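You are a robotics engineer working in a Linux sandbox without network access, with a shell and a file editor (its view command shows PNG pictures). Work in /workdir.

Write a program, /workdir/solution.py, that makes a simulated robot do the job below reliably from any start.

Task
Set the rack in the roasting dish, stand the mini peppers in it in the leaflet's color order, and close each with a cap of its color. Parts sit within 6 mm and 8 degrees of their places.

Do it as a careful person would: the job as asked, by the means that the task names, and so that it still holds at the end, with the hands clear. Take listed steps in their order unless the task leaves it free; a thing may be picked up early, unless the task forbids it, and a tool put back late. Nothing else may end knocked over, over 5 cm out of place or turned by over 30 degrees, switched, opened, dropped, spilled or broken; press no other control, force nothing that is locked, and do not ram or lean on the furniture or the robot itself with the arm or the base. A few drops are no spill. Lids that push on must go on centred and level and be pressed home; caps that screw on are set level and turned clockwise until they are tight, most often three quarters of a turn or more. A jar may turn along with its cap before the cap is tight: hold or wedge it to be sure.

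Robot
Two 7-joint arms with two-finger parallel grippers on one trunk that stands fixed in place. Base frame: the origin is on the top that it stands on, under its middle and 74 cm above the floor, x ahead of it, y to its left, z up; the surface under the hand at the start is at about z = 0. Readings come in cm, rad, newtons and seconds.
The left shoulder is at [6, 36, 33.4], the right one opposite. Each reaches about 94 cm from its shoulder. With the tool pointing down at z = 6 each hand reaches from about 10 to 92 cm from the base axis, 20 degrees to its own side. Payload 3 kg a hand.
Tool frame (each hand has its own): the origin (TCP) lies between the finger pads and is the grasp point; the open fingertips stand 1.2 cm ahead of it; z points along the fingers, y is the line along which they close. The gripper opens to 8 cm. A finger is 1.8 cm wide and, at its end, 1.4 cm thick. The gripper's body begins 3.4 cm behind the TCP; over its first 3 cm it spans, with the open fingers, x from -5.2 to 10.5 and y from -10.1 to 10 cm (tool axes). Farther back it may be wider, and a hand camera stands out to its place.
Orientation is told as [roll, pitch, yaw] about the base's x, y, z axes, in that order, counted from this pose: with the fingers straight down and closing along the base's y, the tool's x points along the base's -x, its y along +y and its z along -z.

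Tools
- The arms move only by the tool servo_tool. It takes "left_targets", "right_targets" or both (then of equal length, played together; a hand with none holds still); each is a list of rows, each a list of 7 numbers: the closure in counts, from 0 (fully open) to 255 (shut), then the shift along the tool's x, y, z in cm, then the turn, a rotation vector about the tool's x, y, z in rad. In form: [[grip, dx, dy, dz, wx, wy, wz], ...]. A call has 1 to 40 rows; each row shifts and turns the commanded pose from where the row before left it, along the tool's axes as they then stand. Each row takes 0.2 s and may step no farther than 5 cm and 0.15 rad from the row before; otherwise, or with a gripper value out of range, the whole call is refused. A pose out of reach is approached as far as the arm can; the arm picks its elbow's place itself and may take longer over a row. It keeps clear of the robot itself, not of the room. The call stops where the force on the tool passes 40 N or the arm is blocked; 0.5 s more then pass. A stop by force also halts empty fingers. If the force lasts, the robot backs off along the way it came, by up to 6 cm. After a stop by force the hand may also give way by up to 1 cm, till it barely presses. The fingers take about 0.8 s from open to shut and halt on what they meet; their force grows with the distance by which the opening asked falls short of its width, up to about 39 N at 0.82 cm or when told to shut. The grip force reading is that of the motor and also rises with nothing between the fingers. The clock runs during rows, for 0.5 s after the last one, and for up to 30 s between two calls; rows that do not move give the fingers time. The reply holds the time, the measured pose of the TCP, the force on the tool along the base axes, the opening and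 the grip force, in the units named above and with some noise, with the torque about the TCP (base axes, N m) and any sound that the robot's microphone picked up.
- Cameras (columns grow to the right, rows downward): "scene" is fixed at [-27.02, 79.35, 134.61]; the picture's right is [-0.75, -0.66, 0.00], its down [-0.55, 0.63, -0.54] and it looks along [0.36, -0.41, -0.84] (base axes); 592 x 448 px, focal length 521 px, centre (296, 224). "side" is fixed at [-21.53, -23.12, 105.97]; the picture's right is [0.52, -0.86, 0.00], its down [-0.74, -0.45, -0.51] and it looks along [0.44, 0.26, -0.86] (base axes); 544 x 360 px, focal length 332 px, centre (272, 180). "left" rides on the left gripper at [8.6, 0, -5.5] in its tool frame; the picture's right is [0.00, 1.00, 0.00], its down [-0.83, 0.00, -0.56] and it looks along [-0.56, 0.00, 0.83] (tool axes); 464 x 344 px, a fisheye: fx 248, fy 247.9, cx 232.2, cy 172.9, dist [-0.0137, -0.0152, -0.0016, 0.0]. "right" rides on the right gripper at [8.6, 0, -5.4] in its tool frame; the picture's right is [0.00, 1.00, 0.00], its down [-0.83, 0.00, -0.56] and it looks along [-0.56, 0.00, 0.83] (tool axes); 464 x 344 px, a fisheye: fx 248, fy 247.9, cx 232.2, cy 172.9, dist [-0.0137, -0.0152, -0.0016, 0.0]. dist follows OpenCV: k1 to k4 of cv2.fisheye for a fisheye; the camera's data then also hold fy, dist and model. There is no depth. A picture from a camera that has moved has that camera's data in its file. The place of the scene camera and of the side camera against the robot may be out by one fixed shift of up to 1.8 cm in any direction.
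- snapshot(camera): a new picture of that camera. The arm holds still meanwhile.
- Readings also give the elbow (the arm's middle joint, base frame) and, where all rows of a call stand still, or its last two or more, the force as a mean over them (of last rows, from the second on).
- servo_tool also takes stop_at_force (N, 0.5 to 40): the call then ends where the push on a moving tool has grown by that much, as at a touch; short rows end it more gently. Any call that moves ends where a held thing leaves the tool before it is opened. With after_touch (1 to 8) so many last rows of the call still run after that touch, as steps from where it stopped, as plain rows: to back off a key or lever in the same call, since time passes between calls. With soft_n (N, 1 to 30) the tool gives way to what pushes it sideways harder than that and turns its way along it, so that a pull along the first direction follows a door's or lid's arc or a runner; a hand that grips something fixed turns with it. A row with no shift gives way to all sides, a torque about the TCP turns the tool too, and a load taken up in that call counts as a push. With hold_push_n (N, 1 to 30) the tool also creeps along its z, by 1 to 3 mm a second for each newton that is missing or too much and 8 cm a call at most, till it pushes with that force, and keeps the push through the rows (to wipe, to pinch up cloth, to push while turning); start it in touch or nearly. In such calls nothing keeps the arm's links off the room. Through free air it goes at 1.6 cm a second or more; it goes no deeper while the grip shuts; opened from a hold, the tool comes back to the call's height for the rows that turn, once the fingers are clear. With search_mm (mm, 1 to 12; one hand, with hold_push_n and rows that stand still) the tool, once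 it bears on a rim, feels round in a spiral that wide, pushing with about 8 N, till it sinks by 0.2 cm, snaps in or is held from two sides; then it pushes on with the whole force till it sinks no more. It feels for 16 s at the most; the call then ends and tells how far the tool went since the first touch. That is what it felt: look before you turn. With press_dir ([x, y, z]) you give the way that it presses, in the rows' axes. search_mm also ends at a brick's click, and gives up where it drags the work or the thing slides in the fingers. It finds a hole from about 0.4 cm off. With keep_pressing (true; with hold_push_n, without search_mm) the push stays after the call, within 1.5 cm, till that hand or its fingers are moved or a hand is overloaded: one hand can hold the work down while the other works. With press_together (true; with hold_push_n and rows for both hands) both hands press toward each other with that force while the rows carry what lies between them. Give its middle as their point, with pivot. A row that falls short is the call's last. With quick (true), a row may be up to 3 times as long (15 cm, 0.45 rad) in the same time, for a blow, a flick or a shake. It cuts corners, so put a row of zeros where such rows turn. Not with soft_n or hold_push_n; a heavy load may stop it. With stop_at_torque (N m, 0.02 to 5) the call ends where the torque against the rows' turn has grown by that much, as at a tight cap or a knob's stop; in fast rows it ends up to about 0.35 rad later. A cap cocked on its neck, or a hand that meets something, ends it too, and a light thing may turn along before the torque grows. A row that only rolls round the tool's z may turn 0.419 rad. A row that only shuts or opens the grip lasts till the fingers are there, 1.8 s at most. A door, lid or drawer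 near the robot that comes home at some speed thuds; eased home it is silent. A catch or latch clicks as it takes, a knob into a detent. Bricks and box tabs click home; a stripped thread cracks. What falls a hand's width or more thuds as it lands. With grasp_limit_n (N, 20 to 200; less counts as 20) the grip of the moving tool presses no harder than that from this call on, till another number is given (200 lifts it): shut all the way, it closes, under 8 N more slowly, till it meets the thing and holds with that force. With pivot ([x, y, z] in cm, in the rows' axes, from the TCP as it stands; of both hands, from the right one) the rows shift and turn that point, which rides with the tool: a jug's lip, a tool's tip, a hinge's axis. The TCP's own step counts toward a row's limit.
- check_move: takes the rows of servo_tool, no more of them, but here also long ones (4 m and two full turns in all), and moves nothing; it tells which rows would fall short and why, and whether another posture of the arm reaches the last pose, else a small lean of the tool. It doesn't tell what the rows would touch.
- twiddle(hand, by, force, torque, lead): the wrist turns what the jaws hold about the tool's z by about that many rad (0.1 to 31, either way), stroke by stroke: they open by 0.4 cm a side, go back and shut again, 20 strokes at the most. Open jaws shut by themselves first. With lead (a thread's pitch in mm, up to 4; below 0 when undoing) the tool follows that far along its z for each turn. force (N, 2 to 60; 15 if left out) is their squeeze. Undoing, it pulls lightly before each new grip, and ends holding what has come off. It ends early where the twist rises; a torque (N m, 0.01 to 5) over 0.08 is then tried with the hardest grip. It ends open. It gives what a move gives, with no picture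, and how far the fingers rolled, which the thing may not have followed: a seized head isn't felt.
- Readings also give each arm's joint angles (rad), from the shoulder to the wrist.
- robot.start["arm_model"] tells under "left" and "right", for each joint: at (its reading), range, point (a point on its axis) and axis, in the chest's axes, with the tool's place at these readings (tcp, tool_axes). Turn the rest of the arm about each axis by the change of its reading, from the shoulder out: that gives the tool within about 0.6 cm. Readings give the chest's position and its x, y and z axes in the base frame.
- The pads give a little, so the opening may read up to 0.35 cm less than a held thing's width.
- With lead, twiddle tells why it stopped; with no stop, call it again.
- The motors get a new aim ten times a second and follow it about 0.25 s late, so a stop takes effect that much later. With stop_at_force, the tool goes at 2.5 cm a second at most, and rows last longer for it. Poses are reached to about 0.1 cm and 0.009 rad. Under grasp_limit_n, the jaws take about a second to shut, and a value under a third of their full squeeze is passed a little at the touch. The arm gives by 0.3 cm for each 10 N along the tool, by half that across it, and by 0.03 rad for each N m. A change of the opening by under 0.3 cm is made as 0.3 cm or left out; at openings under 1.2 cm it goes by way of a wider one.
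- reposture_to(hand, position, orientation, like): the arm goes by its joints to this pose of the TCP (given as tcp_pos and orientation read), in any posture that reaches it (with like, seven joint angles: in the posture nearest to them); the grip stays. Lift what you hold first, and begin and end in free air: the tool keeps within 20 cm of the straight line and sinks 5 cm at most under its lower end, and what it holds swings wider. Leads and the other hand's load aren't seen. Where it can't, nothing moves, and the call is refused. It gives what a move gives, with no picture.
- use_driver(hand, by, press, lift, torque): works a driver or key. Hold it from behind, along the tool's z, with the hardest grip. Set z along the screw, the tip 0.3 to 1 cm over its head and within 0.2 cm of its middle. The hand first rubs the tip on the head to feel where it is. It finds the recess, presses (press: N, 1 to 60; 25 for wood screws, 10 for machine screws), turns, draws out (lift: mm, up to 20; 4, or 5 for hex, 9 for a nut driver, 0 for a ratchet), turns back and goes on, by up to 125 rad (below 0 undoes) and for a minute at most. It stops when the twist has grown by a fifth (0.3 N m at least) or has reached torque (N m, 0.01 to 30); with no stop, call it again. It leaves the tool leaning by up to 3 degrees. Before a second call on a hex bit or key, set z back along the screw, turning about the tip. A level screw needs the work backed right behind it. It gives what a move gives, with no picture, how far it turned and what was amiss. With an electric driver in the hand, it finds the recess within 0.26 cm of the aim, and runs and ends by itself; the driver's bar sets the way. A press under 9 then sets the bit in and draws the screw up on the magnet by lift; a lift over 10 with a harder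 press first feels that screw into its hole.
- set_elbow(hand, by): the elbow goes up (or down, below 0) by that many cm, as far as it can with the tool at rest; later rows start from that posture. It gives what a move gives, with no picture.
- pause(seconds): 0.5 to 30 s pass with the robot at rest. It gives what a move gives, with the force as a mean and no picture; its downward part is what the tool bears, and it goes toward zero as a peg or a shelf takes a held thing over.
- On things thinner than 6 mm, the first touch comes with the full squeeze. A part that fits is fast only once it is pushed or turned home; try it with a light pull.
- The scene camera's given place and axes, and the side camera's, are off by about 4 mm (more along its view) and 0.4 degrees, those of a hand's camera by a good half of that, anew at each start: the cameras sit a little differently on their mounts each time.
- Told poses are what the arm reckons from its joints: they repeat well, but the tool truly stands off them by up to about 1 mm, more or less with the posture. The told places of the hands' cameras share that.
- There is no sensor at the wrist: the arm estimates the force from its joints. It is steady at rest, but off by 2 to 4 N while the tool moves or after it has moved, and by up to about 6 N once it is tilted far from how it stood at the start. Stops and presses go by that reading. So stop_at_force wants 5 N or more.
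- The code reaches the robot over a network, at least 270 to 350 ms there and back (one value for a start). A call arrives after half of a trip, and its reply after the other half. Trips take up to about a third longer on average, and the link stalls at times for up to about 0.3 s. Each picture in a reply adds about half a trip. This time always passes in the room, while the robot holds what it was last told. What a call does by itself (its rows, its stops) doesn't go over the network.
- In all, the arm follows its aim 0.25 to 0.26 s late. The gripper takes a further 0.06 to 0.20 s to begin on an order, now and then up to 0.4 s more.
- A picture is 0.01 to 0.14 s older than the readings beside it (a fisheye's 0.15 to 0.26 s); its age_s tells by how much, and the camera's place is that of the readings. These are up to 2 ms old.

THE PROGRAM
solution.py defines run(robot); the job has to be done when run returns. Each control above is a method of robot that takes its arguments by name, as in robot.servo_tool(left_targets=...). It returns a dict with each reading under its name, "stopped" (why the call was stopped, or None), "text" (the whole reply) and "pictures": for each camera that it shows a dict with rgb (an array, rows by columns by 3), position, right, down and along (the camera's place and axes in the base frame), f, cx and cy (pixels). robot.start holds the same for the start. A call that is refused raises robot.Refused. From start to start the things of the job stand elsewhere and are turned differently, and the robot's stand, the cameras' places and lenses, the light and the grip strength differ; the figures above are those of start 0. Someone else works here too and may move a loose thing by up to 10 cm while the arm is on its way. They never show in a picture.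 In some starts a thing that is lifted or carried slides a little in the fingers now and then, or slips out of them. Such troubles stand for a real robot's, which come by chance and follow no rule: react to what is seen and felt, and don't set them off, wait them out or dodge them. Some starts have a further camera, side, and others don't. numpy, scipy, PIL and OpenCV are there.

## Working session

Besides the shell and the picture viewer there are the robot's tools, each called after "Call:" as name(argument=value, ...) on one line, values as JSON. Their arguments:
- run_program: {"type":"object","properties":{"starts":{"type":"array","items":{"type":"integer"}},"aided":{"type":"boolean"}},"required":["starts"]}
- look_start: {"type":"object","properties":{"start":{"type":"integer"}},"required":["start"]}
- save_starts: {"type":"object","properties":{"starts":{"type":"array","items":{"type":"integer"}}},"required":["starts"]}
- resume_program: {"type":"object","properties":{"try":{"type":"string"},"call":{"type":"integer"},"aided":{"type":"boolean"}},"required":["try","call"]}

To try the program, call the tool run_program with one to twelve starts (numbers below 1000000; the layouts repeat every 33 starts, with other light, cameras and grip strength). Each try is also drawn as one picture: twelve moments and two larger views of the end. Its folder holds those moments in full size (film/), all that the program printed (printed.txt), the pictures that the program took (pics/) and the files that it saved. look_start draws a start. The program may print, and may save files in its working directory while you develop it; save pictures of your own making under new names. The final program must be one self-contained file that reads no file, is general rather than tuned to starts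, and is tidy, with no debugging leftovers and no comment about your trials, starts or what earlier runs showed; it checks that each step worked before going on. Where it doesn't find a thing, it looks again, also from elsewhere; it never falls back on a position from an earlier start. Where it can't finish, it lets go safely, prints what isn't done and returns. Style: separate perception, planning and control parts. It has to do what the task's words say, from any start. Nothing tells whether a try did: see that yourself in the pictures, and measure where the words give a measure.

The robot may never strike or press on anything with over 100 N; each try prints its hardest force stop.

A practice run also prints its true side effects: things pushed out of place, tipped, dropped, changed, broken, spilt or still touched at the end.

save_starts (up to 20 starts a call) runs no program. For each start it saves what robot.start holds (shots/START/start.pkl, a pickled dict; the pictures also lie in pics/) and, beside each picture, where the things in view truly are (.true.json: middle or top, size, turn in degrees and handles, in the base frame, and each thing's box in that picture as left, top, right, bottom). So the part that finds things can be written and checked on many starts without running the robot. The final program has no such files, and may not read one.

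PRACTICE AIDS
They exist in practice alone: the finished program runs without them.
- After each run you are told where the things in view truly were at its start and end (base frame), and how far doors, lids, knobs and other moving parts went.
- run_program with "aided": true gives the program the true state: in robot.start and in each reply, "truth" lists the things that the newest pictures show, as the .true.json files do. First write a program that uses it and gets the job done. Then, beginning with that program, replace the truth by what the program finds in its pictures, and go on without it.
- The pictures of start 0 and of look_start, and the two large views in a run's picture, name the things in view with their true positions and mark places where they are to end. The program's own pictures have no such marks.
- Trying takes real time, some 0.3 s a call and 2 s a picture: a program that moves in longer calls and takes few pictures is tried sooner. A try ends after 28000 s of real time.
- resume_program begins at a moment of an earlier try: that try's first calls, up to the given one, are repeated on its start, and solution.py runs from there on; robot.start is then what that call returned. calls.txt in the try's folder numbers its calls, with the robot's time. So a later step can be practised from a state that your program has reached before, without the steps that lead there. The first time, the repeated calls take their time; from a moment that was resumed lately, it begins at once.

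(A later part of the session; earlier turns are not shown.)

View /workdir/runs/057_start367/film.png

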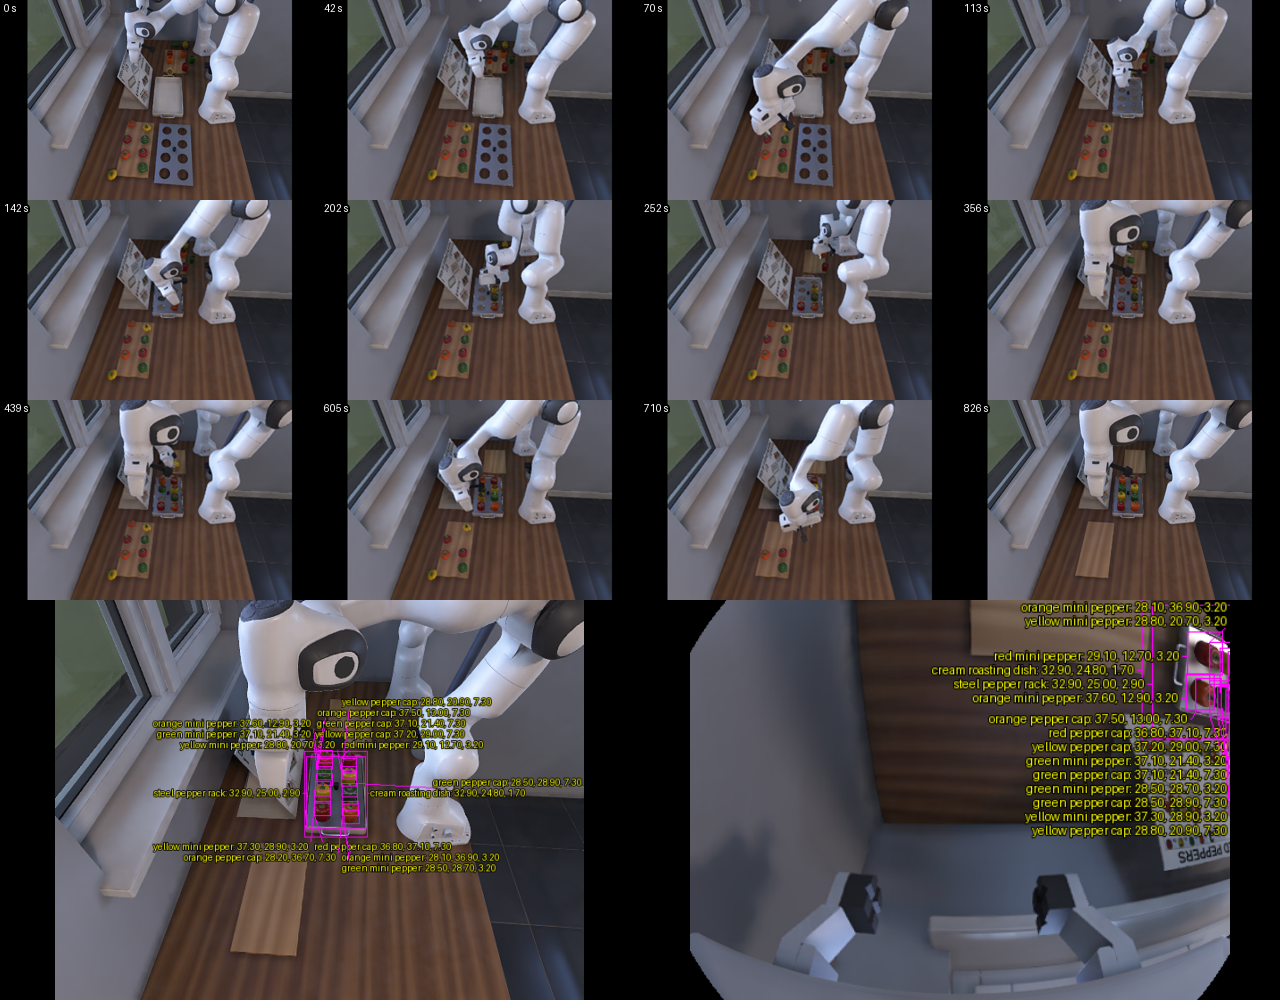

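Call:
run_program(starts=[373,374,375,376,377,378,379,380,381,382,383], aided=false)

```text
start 373: the program ran to its end; ended at 701 s after 324 calls; force stops 0; side effects: none; picture: runs/058_start373/film.png
truly, at the start (base frame, cm): cream roasting dish middle [30.3, 19.2, 1.7], turned -86.0 degrees; steel pepper rack middle [27.7, 63.3, 2.5], turned -93.0 degrees; red mini pepper middle [15.1, -26.7, 2.8], turned -178.0 degrees; red pepper cap middle [52.0, 54.6, 2.9], turned -90.0 degrees; yellow mini pepper middle [38.5, -9.0, 3.8], turned -15.0 degrees; yellow pepper cap middle [44.0, 46.9, 2.9], turned -50.0 degrees; green mini pepper middle [38.4, -41.2, 2.8], turned -120.0 degrees; green pepper cap middle [48.1, 76.1, 2.3], turned -23.0 degrees; orange mini pepper middle [24.7, -22.6, 3.8], turned 14.0 degrees; orange pepper cap middle [55.5, 61.9, 2.9], turned 164.0 degrees; orange mini pepper middle [33.7, -18.6, 3.8], turned 8.0 degrees; orange pepper cap middle [55.3, 43.5, 2.9], turned 166.0 degrees; green mini pepper middle [14.9, -11.7, 2.8], turned 1.0 degrees; green pepper cap middle [44.0, 54.6, 2.9], turned 110.0 degrees; yellow mini pepper middle [22.6, -36.5, 3.8], turned 13.0 degrees; yellow pepper cap middle [57.6, 70.2, 2.3], turned -165.0 degrees
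truly, at the end (base frame, cm): cream roasting dish middle [30.3, 19.2, 1.7], turned -86.0 degrees; steel pepper rack middle [30.5, 19.2, 2.9], turned -87.0 degrees; red mini pepper middle [26.8, 7.1, 3.2], turned 68.0 degrees; red pepper cap middle [26.8, 7.0, 7.3], turned -118.0 degrees; yellow mini pepper middle [26.3, 14.9, 3.2], turned 31.0 degrees; yellow pepper cap middle [26.2, 14.9, 7.3], turned -51.0 degrees; green mini pepper middle [25.8, 22.9, 3.2], turned -142.0 degrees; green pepper cap middle [34.9, 15.4, 7.3], turned 38.0 degrees; orange mini pepper middle [25.4, 31.0, 3.2], turned -28.0 degrees; orange pepper cap middle [35.4, 7.4, 7.3], turned 81.0 degrees; orange mini pepper middle [35.4, 7.4, 3.2], turned 21.0 degrees; orange pepper cap middle [25.5, 30.9, 7.3], turned 43.0 degrees; green mini pepper middle [34.8, 15.4, 3.2], turned -9.0 degrees; green pepper cap middle [25.8, 22.8, 7.3], turned 10.0 degrees; yellow mini pepper middle [34.4, 23.4, 3.2], turned -107.0 degrees; yellow pepper cap middle [34.2, 23.4, 7.3], turned -30.0 degrees
The job is done.

start 374: the program ran to its end; ended at 781 s after 375 calls; force stops 0; side effects: none; picture: runs/058_start374/film.png
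truly, at the start (base frame, cm): cream roasting dish middle [31.9, 19.1, 1.7], turned -95.0 degrees; steel pepper rack middle [27.5, 60.1, 2.5], turned -88.0 degrees; red mini pepper middle [23.7, -16.3, 3.8], turned -12.0 degrees; red pepper cap middle [52.9, 54.7, 2.9], turned -163.0 degrees; yellow mini pepper middle [35.2, -7.3, 3.8], turned -117.0 degrees; yellow pepper cap middle [44.0, 46.9, 2.9], turned -50.0 degrees; green mini pepper middle [45.1, -38.4, 2.3], turned 94.0 degrees; green pepper cap middle [46.8, 70.7, 2.9], turned -50.0 degrees; orange mini pepper middle [24.7, -26.5, 3.8], turned -15.0 degrees; orange pepper cap middle [54.6, 65.0, 2.9], turned 11.0 degrees; orange mini pepper middle [33.3, -18.5, 3.8], turned 10.0 degrees; orange pepper cap middle [52.0, 45.1, 2.9], turned 162.0 degrees; green mini pepper middle [20.1, -7.7, 3.8], turned 109.0 degrees; green pepper cap middle [44.0, 54.6, 2.9], turned 110.0 degrees; yellow mini pepper middle [20.0, -41.7, 2.8], turned -148.0 degrees; yellow pepper cap middle [57.8, 76.1, 2.1], turned 77.0 degrees
truly, at the end (base frame, cm): cream roasting dish middle [31.9, 19.1, 1.7], turned -95.0 degrees; steel pepper rack middle [32.0, 19.1, 2.9], turned -95.0 degrees; red mini pepper middle [26.7, 7.7, 3.2], turned 39.0 degrees; red pepper cap middle [26.8, 7.5, 7.3], turned 65.0 degrees; yellow mini pepper middle [36.8, 22.5, 3.2], turned -89.0 degrees; yellow pepper cap middle [27.4, 15.2, 7.3], turned -157.0 degrees; green mini pepper middle [36.1, 14.9, 3.2], turned -114.0 degrees; green pepper cap middle [36.0, 14.7, 7.3], turned -145.0 degrees; orange mini pepper middle [35.3, 6.5, 3.2], turned -160.0 degrees; orange pepper cap middle [35.3, 6.7, 7.3], turned -40.0 degrees; orange mini pepper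 middle [28.6, 31.3, 3.2], turned 11.0 degrees; orange pepper cap middle [28.7, 31.4, 7.3], turned 33.0 degrees; green mini pepper middle [28.0, 23.6, 3.2], turned 28.0 degrees; green pepper cap middle [28.0, 23.5, 7.3], turned 128.0 degrees; yellow mini pepper middle [27.4, 15.2, 3.2], turned -152.0 degrees; yellow pepper cap middle [36.8, 22.5, 7.3], turned -21.0 degrees
Trying again: the orange pepper slipped out of the fingers.
The job is done.

start 375: the program ran to its end; ended at 720 s after 337 calls; force stops 0; side effects: none; picture: runs/058_start375/film.png
truly, at the start (base frame, cm): cream roasting dish middle [31.4, 15.9, 1.7], turned -89.0 degrees; steel pepper rack middle [27.6, 56.1, 2.5], turned -84.0 degrees; red mini pepper middle [17.3, -8.1, 2.8], turned -91.0 degrees; red pepper cap middle [52.9, 53.5, 2.9], turned -91.0 degrees; yellow mini pepper middle [28.4, -8.8, 3.8], turned 6.0 degrees; yellow pepper cap middle [44.8, 46.0, 2.9], turned -51.0 degrees; green mini pepper middle [34.9, -46.1, 2.3], turned -174.0 degrees; green pepper cap middle [45.4, 69.2, 2.9], turned -11.0 degrees; orange mini pepper middle [24.7, -26.5, 3.8], turned -15.0 degrees; orange pepper cap middle [55.4, 62.5, 2.9], turned -92.0 degrees; orange mini pepper middle [37.0, -18.3, 3.8], turned 10.0 degrees; orange pepper cap middle [52.7, 45.8, 2.9], turned 69.0 degrees; green mini pepper middle [16.1, -22.2, 2.8], turned -62.0 degrees; green pepper cap middle [45.0, 53.7, 2.9], turned 109.0 degrees; yellow mini pepper middle [21.4, -36.6, 3.8], turned 21.0 degrees; yellow pepper cap middle [55.9, 75.1, 2.1], turned -56.0 degrees
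truly, at the end (base frame, cm): cream roasting dish middle [31.4, 15.9, 1.7], turned -89.0 degrees; steel pepper rack middle [31.4, 15.8, 2.9], turned -90.0 degrees; red mini pepper middle [27.3, 3.9, 3.2], turned -70.0 degrees; red pepper cap middle [27.2, 4.0, 7.3], turned 179.0 degrees; yellow mini pepper middle [35.8, 19.9, 3.2], turned 7.0 degrees; yellow pepper cap middle [27.1, 12.0, 7.3], turned -109.0 degrees; green mini pepper middle [36.0, 12.0, 3.2], turned 18.0 degrees; green pepper cap middle [27.0, 20.0, 7.3], turned 44.0 degrees; orange mini pepper middle [27.1, 27.6, 3.2], turned -69.0 degrees; orange pepper cap middle [27.0, 27.7, 7.3], turned 148.0 degrees; orange mini pepper middle [36.0, 4.0, 3.2], turned 52.0 degrees; orange pepper cap middle [35.9, 4.1, 7.3], turned 68.0 degrees; green mini pepper middle [26.9, 20.0, 3.2], turned -151.0 degrees; green pepper cap middle [35.8, 12.0, 7.3], turned -45.0 degrees; yellow mini pepper middle [27.3, 12.1, 3.2], turned 40.0 degrees; yellow pepper cap middle [35.7, 20.0, 7.3], turned -150.0 degrees
The job is done.

start 376: the program ran to its end; ended at 813 s after 374 calls; force stops 0; side effects: none; picture: runs/058_start376/film.png
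truly, at the start (base frame, cm): cream roasting dish middle [27.3, 24.8, 1.7], turned -89.0 degrees; steel pepper rack middle [22.7, 64.0, 2.5], turned -87.0 degrees; red mini pepper middle [15.9, -2.3, 3.8], turned 20.0 degrees; red pepper cap middle [46.9, 59.6, 2.9], turned -90.0 degrees; yellow mini pepper middle [24.0, -3.9, 3.8], turned 164.0 degrees; yellow pepper cap middle [38.2, 50.7, 2.9], turned 123.0 degrees; green mini pepper middle [39.5, -34.9, 2.3], turned -96.0 degrees; green pepper cap middle [38.1, 81.4, 2.1], turned 122.0 degrees; orange mini pepper middle [20.1, -21.5, 3.8], turned -15.0 degrees; orange pepper cap middle [46.9, 69.2, 2.9], turned 21.0 degrees; orange mini pepper middle [40.7, -11.1, 2.3], turned -91.0 degrees; orange pepper cap middle [52.6, 50.8, 2.3], turned -23.0 degrees; green mini pepper middle [11.0, -15.6, 2.8], turned -159.0 degrees; green pepper cap middle [39.0, 59.6, 2.9], turned 110.0 degrees; yellow mini pepper middle [20.1, -29.5, 3.8], turned 60.0 degrees; yellow pepper cap middle [52.6, 79.1, 2.3], turned -76.0 degrees
truly, at the end (base frame, cm): cream roasting dish middle [27.3, 24.8, 1.7], turned -89.0 degrees; steel pepper rack middle [27.3, 24.8, 2.9], turned -89.0 degrees; red mini pepper middle [23.0, 12.6, 3.2], turned 4.0 degrees; red pepper cap middle [31.4, 36.6, 7.3], turned -171.0 degrees; yellow mini pepper middle [23.1, 20.5, 3.2], turned 142.0 degrees; yellow pepper cap middle [31.7, 28.5, 7.3], turned 78.0 degrees; green mini pepper middle [31.7, 20.7, 3.2], turned 52.0 degrees; green pepper cap middle [22.9, 28.7, 7.3], turned 158.0 degrees; orange mini pepper middle [22.9, 36.8, 3.2], turned -129.0 degrees; orange pepper cap middle [22.9, 36.7, 7.3], turned -75.0 degrees; orange mini pepper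 middle [32.0, 12.6, 3.2], turned 56.0 degrees; orange pepper cap middle [31.9, 12.7, 7.3], turned 117.0 degrees; green mini pepper middle [22.8, 28.8, 3.2], turned 145.0 degrees; green pepper cap middle [31.6, 20.7, 7.3], turned 81.0 degrees; yellow mini pepper middle [31.6, 28.7, 3.2], turned -13.0 degrees; yellow pepper cap middle [23.2, 20.4, 7.3], turned 55.0 degrees
Trying again: the steel rack slipped out of the fingers.
Trying again: the orange pepper can't be taken as it lies.
Trying again: the green pepper need not go there after all.
The job is done.

start 377: the program ran to its end; ended at 754 s after 342 calls; force stops 0; side effects: none; picture: runs/058_start377/film.png
truly, at the start (base frame, cm): cream roasting dish middle [32.8, 18.1, 1.7], turned -90.0 degrees; steel pepper rack middle [27.4, 61.2, 2.5], turned -92.0 degrees; red mini pepper middle [21.9, -17.6, 3.8], turned 92.0 degrees; red pepper cap middle [52.0, 54.6, 2.9], turned -90.0 degrees; yellow mini pepper middle [29.8, -10.5, 3.8], turned -176.0 degrees; yellow pepper cap middle [44.0, 46.9, 2.9], turned -50.0 degrees; green mini pepper middle [44.3, -34.8, 2.3], turned -92.0 degrees; green pepper cap middle [44.0, 70.1, 2.9], turned -10.0 degrees; orange mini pepper middle [17.8, -24.6, 2.8], turned 178.0 degrees; orange pepper cap middle [52.0, 62.4, 2.9], turned 30.0 degrees; orange mini pepper middle [33.3, -18.5, 3.8], turned 10.0 degrees; orange pepper cap middle [57.6, 45.6, 2.3], turned -20.0 degrees; green mini pepper middle [14.8, -13.7, 2.8], turned 94.0 degrees; green pepper cap middle [44.0, 54.6, 2.9], turned 110.0 degrees; yellow mini pepper middle [27.5, -36.4, 3.8], turned -169.0 degrees; yellow pepper cap middle [54.8, 76.3, 2.1], turned 75.0 degrees
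truly, at the end (base frame, cm): cream roasting dish middle [32.8, 18.1, 1.7], turned -90.0 degrees; steel pepper rack middle [32.7, 18.1, 2.9], turned -90.0 degrees; red mini pepper middle [28.6, 6.0, 3.2], turned 118.0 degrees; red pepper cap middle [37.0, 30.1, 7.3], turned 7.0 degrees; yellow mini pepper middle [28.5, 14.1, 3.2], turned -172.0 degrees; yellow pepper cap middle [28.5, 14.1, 7.3], turned -144.0 degrees; green mini pepper middle [28.4, 22.2, 3.2], turned 20.0 degrees; green pepper cap middle [37.0, 14.1, 7.3], turned -72.0 degrees; orange mini pepper middle [36.9, 5.9, 3.2], turned -164.0 degrees; orange pepper cap middle [36.9, 5.8, 7.3], turned 27.0 degrees; orange mini pepper middle [28.5, 30.2, 3.2], turned -3.0 degrees; orange pepper cap middle [28.7, 30.2, 7.3], turned -92.0 degrees; green mini pepper middle [37.0, 14.1, 3.2], turned 109.0 degrees; green pepper cap middle [28.5, 22.0, 7.3], turned -10.0 degrees; yellow mini pepper middle [36.9, 22.2, 3.2], turned 98.0 degrees; yellow pepper cap middle [37.1, 22.1, 7.3], turned -38.0 degrees
Trying again: the fingers closed to 0.0 cm on the green pepper.
The job is done.

start 378: the program ran to its end; ended at 721 s after 343 calls; force stops 0; side effects: none; picture: runs/058_start378/film.png
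truly, at the start (base frame, cm): cream roasting dish middle [32.5, 18.9, 1.7], turned -87.0 degrees; steel pepper rack middle [27.2, 62.4, 2.5], turned -89.0 degrees; red mini pepper middle [24.7, -18.5, 3.8], turned -90.0 degrees; red pepper cap middle [56.5, 50.8, 2.9], turned 0.0 degrees; yellow mini pepper middle [35.7, -10.0, 3.8], turned -12.0 degrees; yellow pepper cap middle [46.1, 46.6, 2.9], turned -50.0 degrees; green mini pepper middle [43.0, -34.4, 2.3], turned -87.0 degrees; green pepper cap middle [44.8, 73.8, 2.9], turned -167.0 degrees; orange mini pepper middle [23.2, -10.0, 3.8], turned 89.0 degrees; orange pepper cap middle [58.0, 61.4, 2.9], turned 113.0 degrees; orange mini pepper middle [36.8, -17.9, 3.8], turned 58.0 degrees; orange pepper cap middle [54.7, 44.1, 2.9], turned 93.0 degrees; green mini pepper middle [15.6, -11.1, 2.8], turned 80.0 degrees; green pepper cap middle [46.2, 54.3, 2.9], turned 110.0 degrees; yellow mini pepper middle [23.4, -34.9, 3.8], turned 52.0 degrees; yellow pepper cap middle [57.3, 72.3, 2.9], turned -91.0 degrees
truly, at the end (base frame, cm): cream roasting dish middle [32.5, 18.9, 1.7], turned -87.0 degrees; steel pepper rack middle [32.5, 18.9, 2.9], turned -86.0 degrees; red mini pepper middle [36.2, 31.1, 3.2], turned 49.0 degrees; red pepper cap middle [29.0, 6.6, 7.3], turned -107.0 degrees; yellow mini pepper middle [28.5, 14.7, 3.2], turned 21.0 degrees; yellow pepper cap middle [28.5, 14.8, 7.3], turned -145.0 degrees; green mini pepper middle [27.8, 22.8, 3.2], turned 74.0 degrees; green pepper cap middle [37.2, 15.2, 7.3], turned 114.0 degrees; orange mini pepper middle [27.6, 30.7, 3.2], turned 44.0 degrees; orange pepper cap middle [27.5, 30.8, 7.3], turned -20.0 degrees; orange mini pepper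 middle [37.7, 7.2, 3.2], turned 51.0 degrees; orange pepper cap middle [37.8, 7.3, 7.3], turned -10.0 degrees; green mini pepper middle [37.3, 15.3, 3.2], turned -4.0 degrees; green pepper cap middle [27.9, 23.0, 7.3], turned 49.0 degrees; yellow mini pepper middle [36.6, 23.4, 3.2], turned -70.0 degrees; yellow pepper cap middle [36.6, 23.3, 7.3], turned 177.0 degrees
Trying again: the fingers closed to 0.0 cm on the steel rack.
Trying again: the green cap slipped out of the fingers.
The job is done.

start 379: the program ran to its end; ended at 684 s after 324 calls; force stops 0; side effects: none; picture: runs/058_start379/film.png
truly, at the start (base frame, cm): cream roasting dish middle [26.9, 24.4, 1.7], turned -87.0 degrees; steel pepper rack middle [23.1, 63.6, 2.5], turned -92.0 degrees; red mini pepper middle [10.2, -3.9, 2.8], turned 137.0 degrees; red pepper cap middle [50.2, 60.3, 2.9], turned -4.0 degrees; yellow mini pepper middle [29.3, -1.2, 3.8], turned -14.0 degrees; yellow pepper cap middle [41.0, 52.9, 2.9], turned -48.0 degrees; green mini pepper middle [29.4, -32.4, 3.8], turned 69.0 degrees; green pepper cap middle [40.3, 76.2, 2.9], turned -8.0 degrees; orange mini pepper middle [9.9, -18.5, 2.8], turned -81.0 degrees; orange pepper cap middle [51.1, 69.0, 2.9], turned -100.0 degrees; orange mini pepper middle [33.4, -9.8, 3.8], turned 87.0 degrees; orange pepper cap middle [48.9, 53.2, 2.9], turned 72.0 degrees; green mini pepper middle [20.2, -4.7, 3.8], turned 36.0 degrees; green pepper cap middle [40.8, 60.7, 2.9], turned 112.0 degrees; yellow mini pepper middle [20.5, -28.7, 3.8], turned 61.0 degrees; yellow pepper cap middle [49.8, 79.2, 2.9], turned -132.0 degrees
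truly, at the end (base frame, cm): cream roasting dish middle [26.9, 24.4, 1.7], turned -87.0 degrees; steel pepper rack middle [27.0, 24.2, 2.9], turned -88.0 degrees; red mini pepper middle [30.6, 36.5, 3.2], turned -179.0 degrees; red pepper cap middle [23.2, 12.1, 7.3], turned -139.0 degrees; yellow mini pepper middle [23.1, 19.9, 3.2], turned -15.0 degrees; yellow pepper cap middle [23.0, 19.9, 7.3], turned -121.0 degrees; green mini pepper middle [31.5, 20.5, 3.2], turned 29.0 degrees; green pepper cap middle [31.5, 20.5, 7.3], turned -14.0 degrees; orange mini pepper middle [32.0, 12.6, 3.2], turned -144.0 degrees; orange pepper cap middle [22.3, 36.1, 7.3], turned -179.0 degrees; orange mini pepper middle [22.3, 36.2, 3.2], turned 107.0 degrees; orange pepper cap middle [31.8, 12.6, 7.3], turned -10.0 degrees; green mini pepper middle [22.5, 28.2, 3.2], turned -42.0 degrees; green pepper cap middle [22.5, 28.1, 7.3], turned 35.0 degrees; yellow mini pepper middle [31.2, 28.6, 3.2], turned -43.0 degrees; yellow pepper cap middle [31.3, 28.4, 7.3], turned -177.0 degrees
The job is done.

start 380: the program ran to its end; ended at 872 s after 421 calls; force stops 0; side effects: none; picture: runs/058_start380/film.png
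truly, at the start (base frame, cm): cream roasting dish middle [26.3, 19.6, 1.7], turned -94.0 degrees; steel pepper rack middle [23.0, 60.3, 2.5], turned -93.0 degrees; red mini pepper middle [66.6, -25.8, 2.3], turned 155.0 degrees; red pepper cap middle [46.9, 54.6, 2.9], turned -90.0 degrees; yellow mini pepper middle [32.4, -12.6, 3.8], turned -84.0 degrees; yellow pepper cap middle [39.0, 46.9, 2.9], turned -50.0 degrees; green mini pepper middle [31.4, -39.4, 3.8], turned 56.0 degrees; green pepper cap middle [38.5, 76.4, 2.1], turned -148.0 degrees; orange mini pepper middle [29.2, -16.6, 3.3], turned -102.0 degrees; orange pepper cap middle [46.9, 62.4, 2.9], turned 30.0 degrees; orange mini pepper middle [33.2, -21.1, 3.8], turned -44.0 degrees; orange pepper cap middle [52.8, 46.8, 2.1], turned 109.0 degrees; green mini pepper middle [18.8, -10.1, 3.8], turned 49.0 degrees; green pepper cap middle [39.0, 54.6, 2.9], turned 110.0 degrees; yellow mini pepper middle [19.6, -36.1, 3.8], turned 52.0 degrees; yellow pepper cap middle [48.3, 76.0, 2.4], turned -131.0 degrees
truly, at the end (base frame, cm): cream roasting dish middle [26.3, 19.6, 1.7], turned -94.0 degrees; steel pepper rack middle [26.3, 19.5, 2.9], turned -94.0 degrees; red mini pepper middle [21.5, 7.8, 3.2], turned 90.0 degrees; red pepper cap middle [21.3, 7.8, 7.3], turned -130.0 degrees; yellow mini pepper middle [30.9, 23.4, 3.2], turned -90.0 degrees; yellow pepper cap middle [30.7, 23.5, 7.3], turned -134.0 degrees; green mini pepper middle [22.2, 23.7, 3.2], turned 32.0 degrees; green pepper cap middle [22.2, 23.7, 7.3], turned -119.0 degrees; orange mini pepper middle [29.9, 7.4, 3.2], turned -153.0 degrees; orange pepper cap middle [29.8, 7.2, 7.3], turned -35.0 degrees; orange mini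 pepper middle [22.7, 31.8, 3.2], turned -61.0 degrees; orange pepper cap middle [22.5, 31.9, 7.3], turned -38.0 degrees; green mini pepper middle [30.4, 15.3, 3.2], turned -4.0 degrees; green pepper cap middle [30.3, 15.3, 7.3], turned -52.0 degrees; yellow mini pepper middle [21.7, 16.0, 3.2], turned 45.0 degrees; yellow pepper cap middle [21.6, 15.9, 7.3], turned -72.0 degrees
Trying again: the red pepper slipped out of the fingers.
The job is done.

start 381: the program ran to its end; ended at 792 s after 383 calls; force stops 0; side effects: none; picture: runs/058_start381/film.png
truly, at the start (base frame, cm): cream roasting dish middle [31.4, 18.1, 1.7], turned -93.0 degrees; steel pepper rack middle [27.7, 60.1, 2.5], turned -92.0 degrees; red mini pepper middle [24.7, -18.5, 3.8], turned -90.0 degrees; red pepper cap middle [54.6, 57.0, 2.9], turned -88.0 degrees; yellow mini pepper middle [44.7, -11.8, 2.3], turned -97.0 degrees; yellow pepper cap middle [47.0, 48.9, 2.9], turned -48.0 degrees; green mini pepper middle [44.7, -33.8, 2.3], turned 85.0 degrees; green pepper cap middle [46.1, 72.2, 2.9], turned -8.0 degrees; orange mini pepper middle [23.4, -26.2, 3.8], turned -77.0 degrees; orange pepper cap middle [54.3, 64.7, 2.9], turned 32.0 degrees; orange mini pepper middle [33.3, -18.5, 3.8], turned 10.0 degrees; orange pepper cap middle [57.1, 47.0, 2.9], turned -51.0 degrees; green mini pepper middle [14.9, -12.2, 2.8], turned 169.0 degrees; green pepper cap middle [46.7, 56.6, 2.9], turned 112.0 degrees; yellow mini pepper middle [24.0, -37.0, 3.8], turned 117.0 degrees; yellow pepper cap middle [55.1, 76.1, 2.9], turned 53.0 degrees
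truly, at the end (base frame, cm): cream roasting dish middle [31.4, 18.1, 1.7], turned -93.0 degrees; steel pepper rack middle [31.3, 18.1, 2.9], turned -93.0 degrees; red mini pepper middle [35.9, 29.8, 3.2], turned 68.0 degrees; red pepper cap middle [26.3, 6.2, 7.3], turned -79.0 degrees; yellow mini pepper middle [35.7, 22.1, 3.2], turned 165.0 degrees; yellow pepper cap middle [26.9, 14.4, 7.3], turned -41.0 degrees; green mini pepper middle [35.5, 13.9, 3.2], turned 159.0 degrees; green pepper cap middle [27.0, 22.2, 7.3], turned -138.0 degrees; orange mini pepper middle [27.6, 30.4, 3.2], turned -139.0 degrees; orange pepper cap middle [27.4, 30.4, 7.3], turned 119.0 degrees; orange mini pepper middle [35.2, 6.1, 3.2], turned 27.0 degrees; orange pepper cap middle [35.1, 6.0, 7.3], turned -133.0 degrees; green mini pepper middle [27.1, 22.1, 3.2], turned -176.0 degrees; green pepper cap middle [35.4, 13.9, 7.3], turned 94.0 degrees; yellow mini pepper middle [26.8, 14.4, 3.2], turned -18.0 degrees; yellow pepper cap middle [35.9, 22.0, 7.3], turned 0.0 degrees
Trying again: the green pepper slipped out of the fingers.
Trying again: the yellow pepper could not be set down there.
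The job is done.

start 382: the program ran to its end; ended at 886 s after 413 calls; force stops 0; side effects: none; picture: runs/058_start382/film.png
truly, at the start (base frame, cm): cream roasting dish middle [30.6, 7.1, 1.7], turned -95.0 degrees; steel pepper rack middle [28.0, 50.4, 2.5], turned -91.0 degrees; red mini pepper middle [17.7, -42.5, 2.8], turned -170.0 degrees; red pepper cap middle [51.6, 46.0, 2.9], turned -91.0 degrees; yellow mini pepper middle [36.9, -19.4, 3.8], turned -35.0 degrees; yellow pepper cap middle [43.6, 38.3, 2.9], turned -51.0 degrees; green mini pepper middle [25.5, -39.0, 3.8], turned -5.0 degrees; green pepper cap middle [43.4, 67.6, 2.3], turned 80.0 degrees; orange mini pepper middle [14.9, -24.2, 2.8], turned 75.0 degrees; orange pepper cap middle [57.5, 54.7, 2.3], turned 170.0 degrees; orange mini pepper middle [30.8, -51.5, 2.8], turned 139.0 degrees; orange pepper cap middle [54.8, 36.9, 2.9], turned 47.0 degrees; green mini pepper middle [24.2, -26.3, 3.8], turned -13.0 degrees; green pepper cap middle [43.7, 46.1, 2.9], turned 109.0 degrees; yellow mini pepper middle [13.8, -52.4, 2.3], turned 113.0 degrees; yellow pepper cap middle [57.9, 64.2, 2.1], turned 66.0 degrees
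truly, at the end (base frame, cm): cream roasting dish middle [30.6, 7.1, 1.7], turned -95.0 degrees; steel pepper rack middle [30.7, 7.1, 2.9], turned -95.0 degrees; red mini pepper middle [25.4, -4.7, 3.2], turned -156.0 degrees; red pepper cap middle [25.4, -4.7, 7.3], turned 147.0 degrees; yellow mini pepper middle [26.1, 3.7, 3.2], turned 29.0 degrees; yellow pepper cap middle [26.1, 3.6, 7.3], turned 118.0 degrees; green mini pepper middle [34.5, 2.7, 3.2], turned -27.0 degrees; green pepper cap middle [27.1, 11.5, 7.3], turned 69.0 degrees; orange mini pepper middle [27.3, 19.6, 3.2], turned 10.0 degrees; orange pepper cap middle [27.5, 19.6, 7.3], turned -29.0 degrees; orange mini pepper middle [34.1, -5.2, 3.2], turned -162.0 degrees; orange pepper cap middle [34.0, -5.3, 7.3], turned 28.0 degrees; green mini pepper middle [27.0, 11.6, 3.2], turned -73.0 degrees; green pepper cap middle [34.6, 2.7, 7.3], turned 21.0 degrees; yellow mini pepper middle [35.2, 10.8, 3.2], turned 77.0 degrees; yellow pepper cap middle [35.4, 10.7, 7.3], turned 6.0 degrees
Trying again: a finger touched something on its way to the steel rack.
Trying again: the green pepper could not be set down there.
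Trying again: the red pepper can't be taken as it lies.
The job is done.

start 383: the program ran to its end; ended at 903 s after 426 calls; force stops 0; side effects: none; picture: runs/058_start383/film.png
truly, at the start (base frame, cm): cream roasting dish middle [27.2, 23.4, 1.7], turned -89.0 degrees; steel pepper rack middle [23.0, 64.9, 2.5], turned -93.0 degrees; red mini pepper middle [19.7, -13.4, 3.8], turned -88.0 degrees; red pepper cap middle [47.0, 59.6, 2.9], turned -90.0 degrees; yellow mini pepper middle [30.0, -9.8, 3.8], turned -117.0 degrees; yellow pepper cap middle [39.0, 51.9, 2.9], turned -50.0 degrees; green mini pepper middle [40.4, -28.1, 2.3], turned 105.0 degrees; green pepper cap middle [39.0, 77.5, 2.9], turned 112.0 degrees; orange mini pepper middle [12.6, -12.8, 2.8], turned 10.0 degrees; orange pepper cap middle [52.7, 67.3, 2.3], turned 95.0 degrees; orange mini pepper middle [32.9, -19.5, 3.8], turned -91.0 degrees; orange pepper cap middle [47.0, 51.9, 2.9], turned 70.0 degrees; green mini pepper middle [16.8, -3.5, 3.8], turned -31.0 degrees; green pepper cap middle [39.0, 59.6, 2.9], turned 110.0 degrees; yellow mini pepper middle [20.8, -40.7, 2.3], turned 8.0 degrees; yellow pepper cap middle [52.6, 77.2, 2.3], turned -16.0 degrees
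truly, at the end (base frame, cm): cream roasting dish middle [27.2, 23.4, 1.7], turned -89.0 degrees; steel pepper rack middle [27.2, 23.3, 2.9], turned -89.0 degrees; red mini pepper middle [31.1, 35.4, 3.2], turned -57.0 degrees; red pepper cap middle [23.4, 11.1, 7.3], turned 135.0 degrees; yellow mini pepper middle [23.1, 19.2, 3.2], turned -109.0 degrees; yellow pepper cap middle [23.0, 19.2, 7.3], turned -110.0 degrees; green mini pepper middle [31.7, 19.6, 3.2], turned 137.0 degrees; green pepper cap middle [31.6, 19.5, 7.3], turned 83.0 degrees; orange mini pepper middle [31.9, 11.5, 3.2], turned 30.0 degrees; orange pepper cap middle [22.5, 35.3, 7.3], turned -84.0 degrees; orange mini pepper middle [22.6, 35.5, 3.2], turned -111.0 degrees; orange pepper cap middle [31.9, 11.6, 7.3], turned 37.0 degrees; green mini pepper middle [22.8, 27.4, 3.2], turned -117.0 degrees; green pepper cap middle [22.7, 27.5, 7.3], turned -42.0 degrees; yellow mini pepper middle [31.6, 27.6, 3.2], turned -42.0 degrees; yellow pepper cap middle [31.5, 27.5, 7.3], turned 144.0 degrees
Trying again: the yellow pepper slipped out of the fingers.
Trying again: the red pepper slipped out of the fingers.
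Trying again: the fingers closed to 0.0 cm on the red pepper.
Trying again: the green pepper can't be taken as it lies.
The job is done.
```

```bash
cd /workdir && md5sum solution.py /tmp/final_v3.py && ls && cat dev/ends.py && cat /tmp/m.py
```

```text
fc3a58b11418b3e24fa657009d38fde8  solution.py
fc3a58b11418b3e24fa657009d38fde8  /tmp/final_v3.py
dev
pics
runs
shots
solution.py
src
start0
view
import sys, glob, os, json
import numpy as np, cv2
pre = sys.argv[1]
k = int(sys.argv[2]) if len(sys.argv) > 2 else 1
tiles = []
for d in sorted(glob.glob(f'runs/{pre}_*')):
    ps = sorted(glob.glob(d + '/pics/*_left.png') + glob.glob(d + '/pics/*_right.png'), key=lambda p: int(os.path.basename(p).split('_')[0]))
    im = cv2.imread(ps[-k])
    im = cv2.resize(im, None, fx=0.9, fy=0.9, interpolation=cv2.INTER_AREA)
    cv2.putText(im, d.split('start')[1], (5, 20), 0, 0.7, (0, 255, 255), 2)
    tiles.append(im)
while len(tiles) % 4: tiles.append(np.zeros_like(tiles[0]))
rows = [np.hstack(tiles[i:i + 4]) for i in range(0, len(tiles), 4)]
cv2.imwrite('view/ends.png', np.vstack(rows))
import numpy as np,sys
H=np.array([(x,y) for y in (4.3,-4.3) for x in (12,4,-4,-12)])
for l in sys.stdin:
    v=np.array(l.split(),float);n,d,r,p=v[0],v[1:4],v[4:7],v[7:].reshape(-1,2)
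    def off(f):
        a=np.radians(f[2]);R=np.array([[np.cos(a),-np.sin(a)],[np.sin(a),np.cos(a)]])
        return np.linalg.norm(p[:,None]-(H@R.T+f[:2]),axis=2).min(1).max()
    print(int(n),'rack off %.2f cm %.0f deg'%(np.linalg.norm(d[:2]-r[:2]),abs(d[2]-r[2])),'| worst part: to dish %.2f, to rack %.2f'%(off(d),off(r)),len(p))
```

```bash
cd /workdir && python3 dev/ends.py 058 2 && ls -la view/ends.png
```

```text
-rw-r--r-- 1 agent agent 2348106 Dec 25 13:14 view/ends.png
```

View /workdir/view/ends.png

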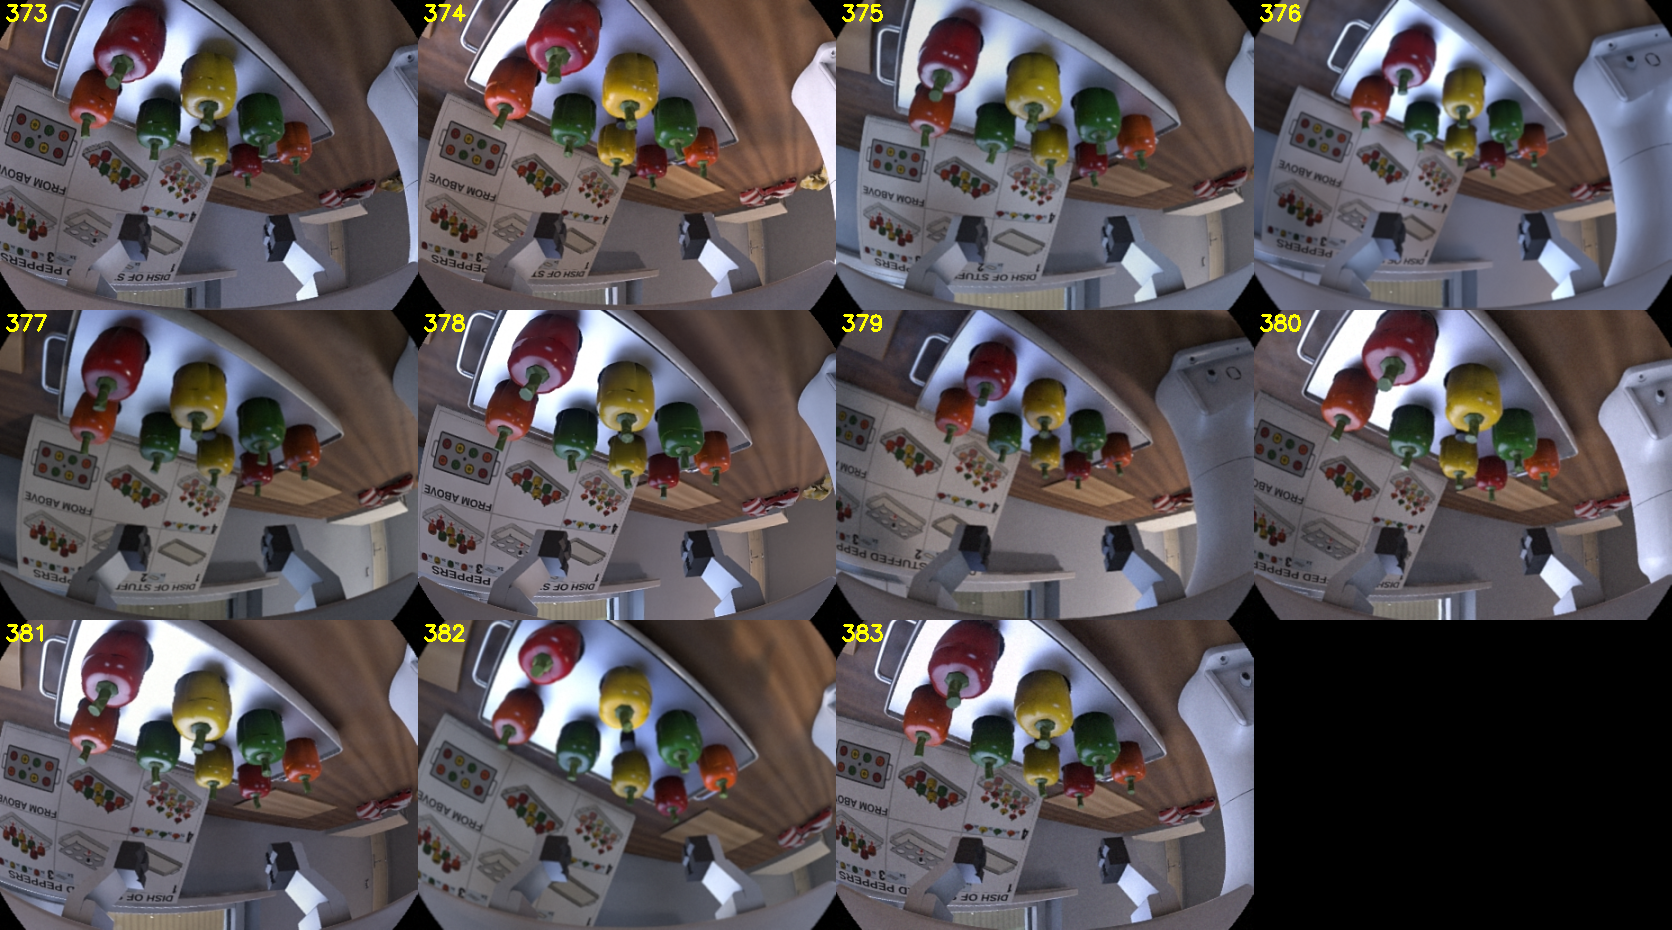

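```bash
cd /workdir && ls runs | tail -12 && ls runs/$(ls runs | tail -1) && tail -30 runs/$(ls runs | tail -1)/printed.txt
```

```text
057_start372
058_start373
058_start374
058_start375
058_start376
058_start377
058_start378
058_start379
058_start380
058_start381
058_start382
058_start383
calls.txt
film
film.png
pics
printed.txt
solution.py
Trying again: the yellow pepper slipped out of the fingers.
Trying again: the red pepper slipped out of the fingers.
Trying again: the fingers closed to 0.0 cm on the red pepper.
Trying again: the green pepper can't be taken as it lies.
The job is done.
```

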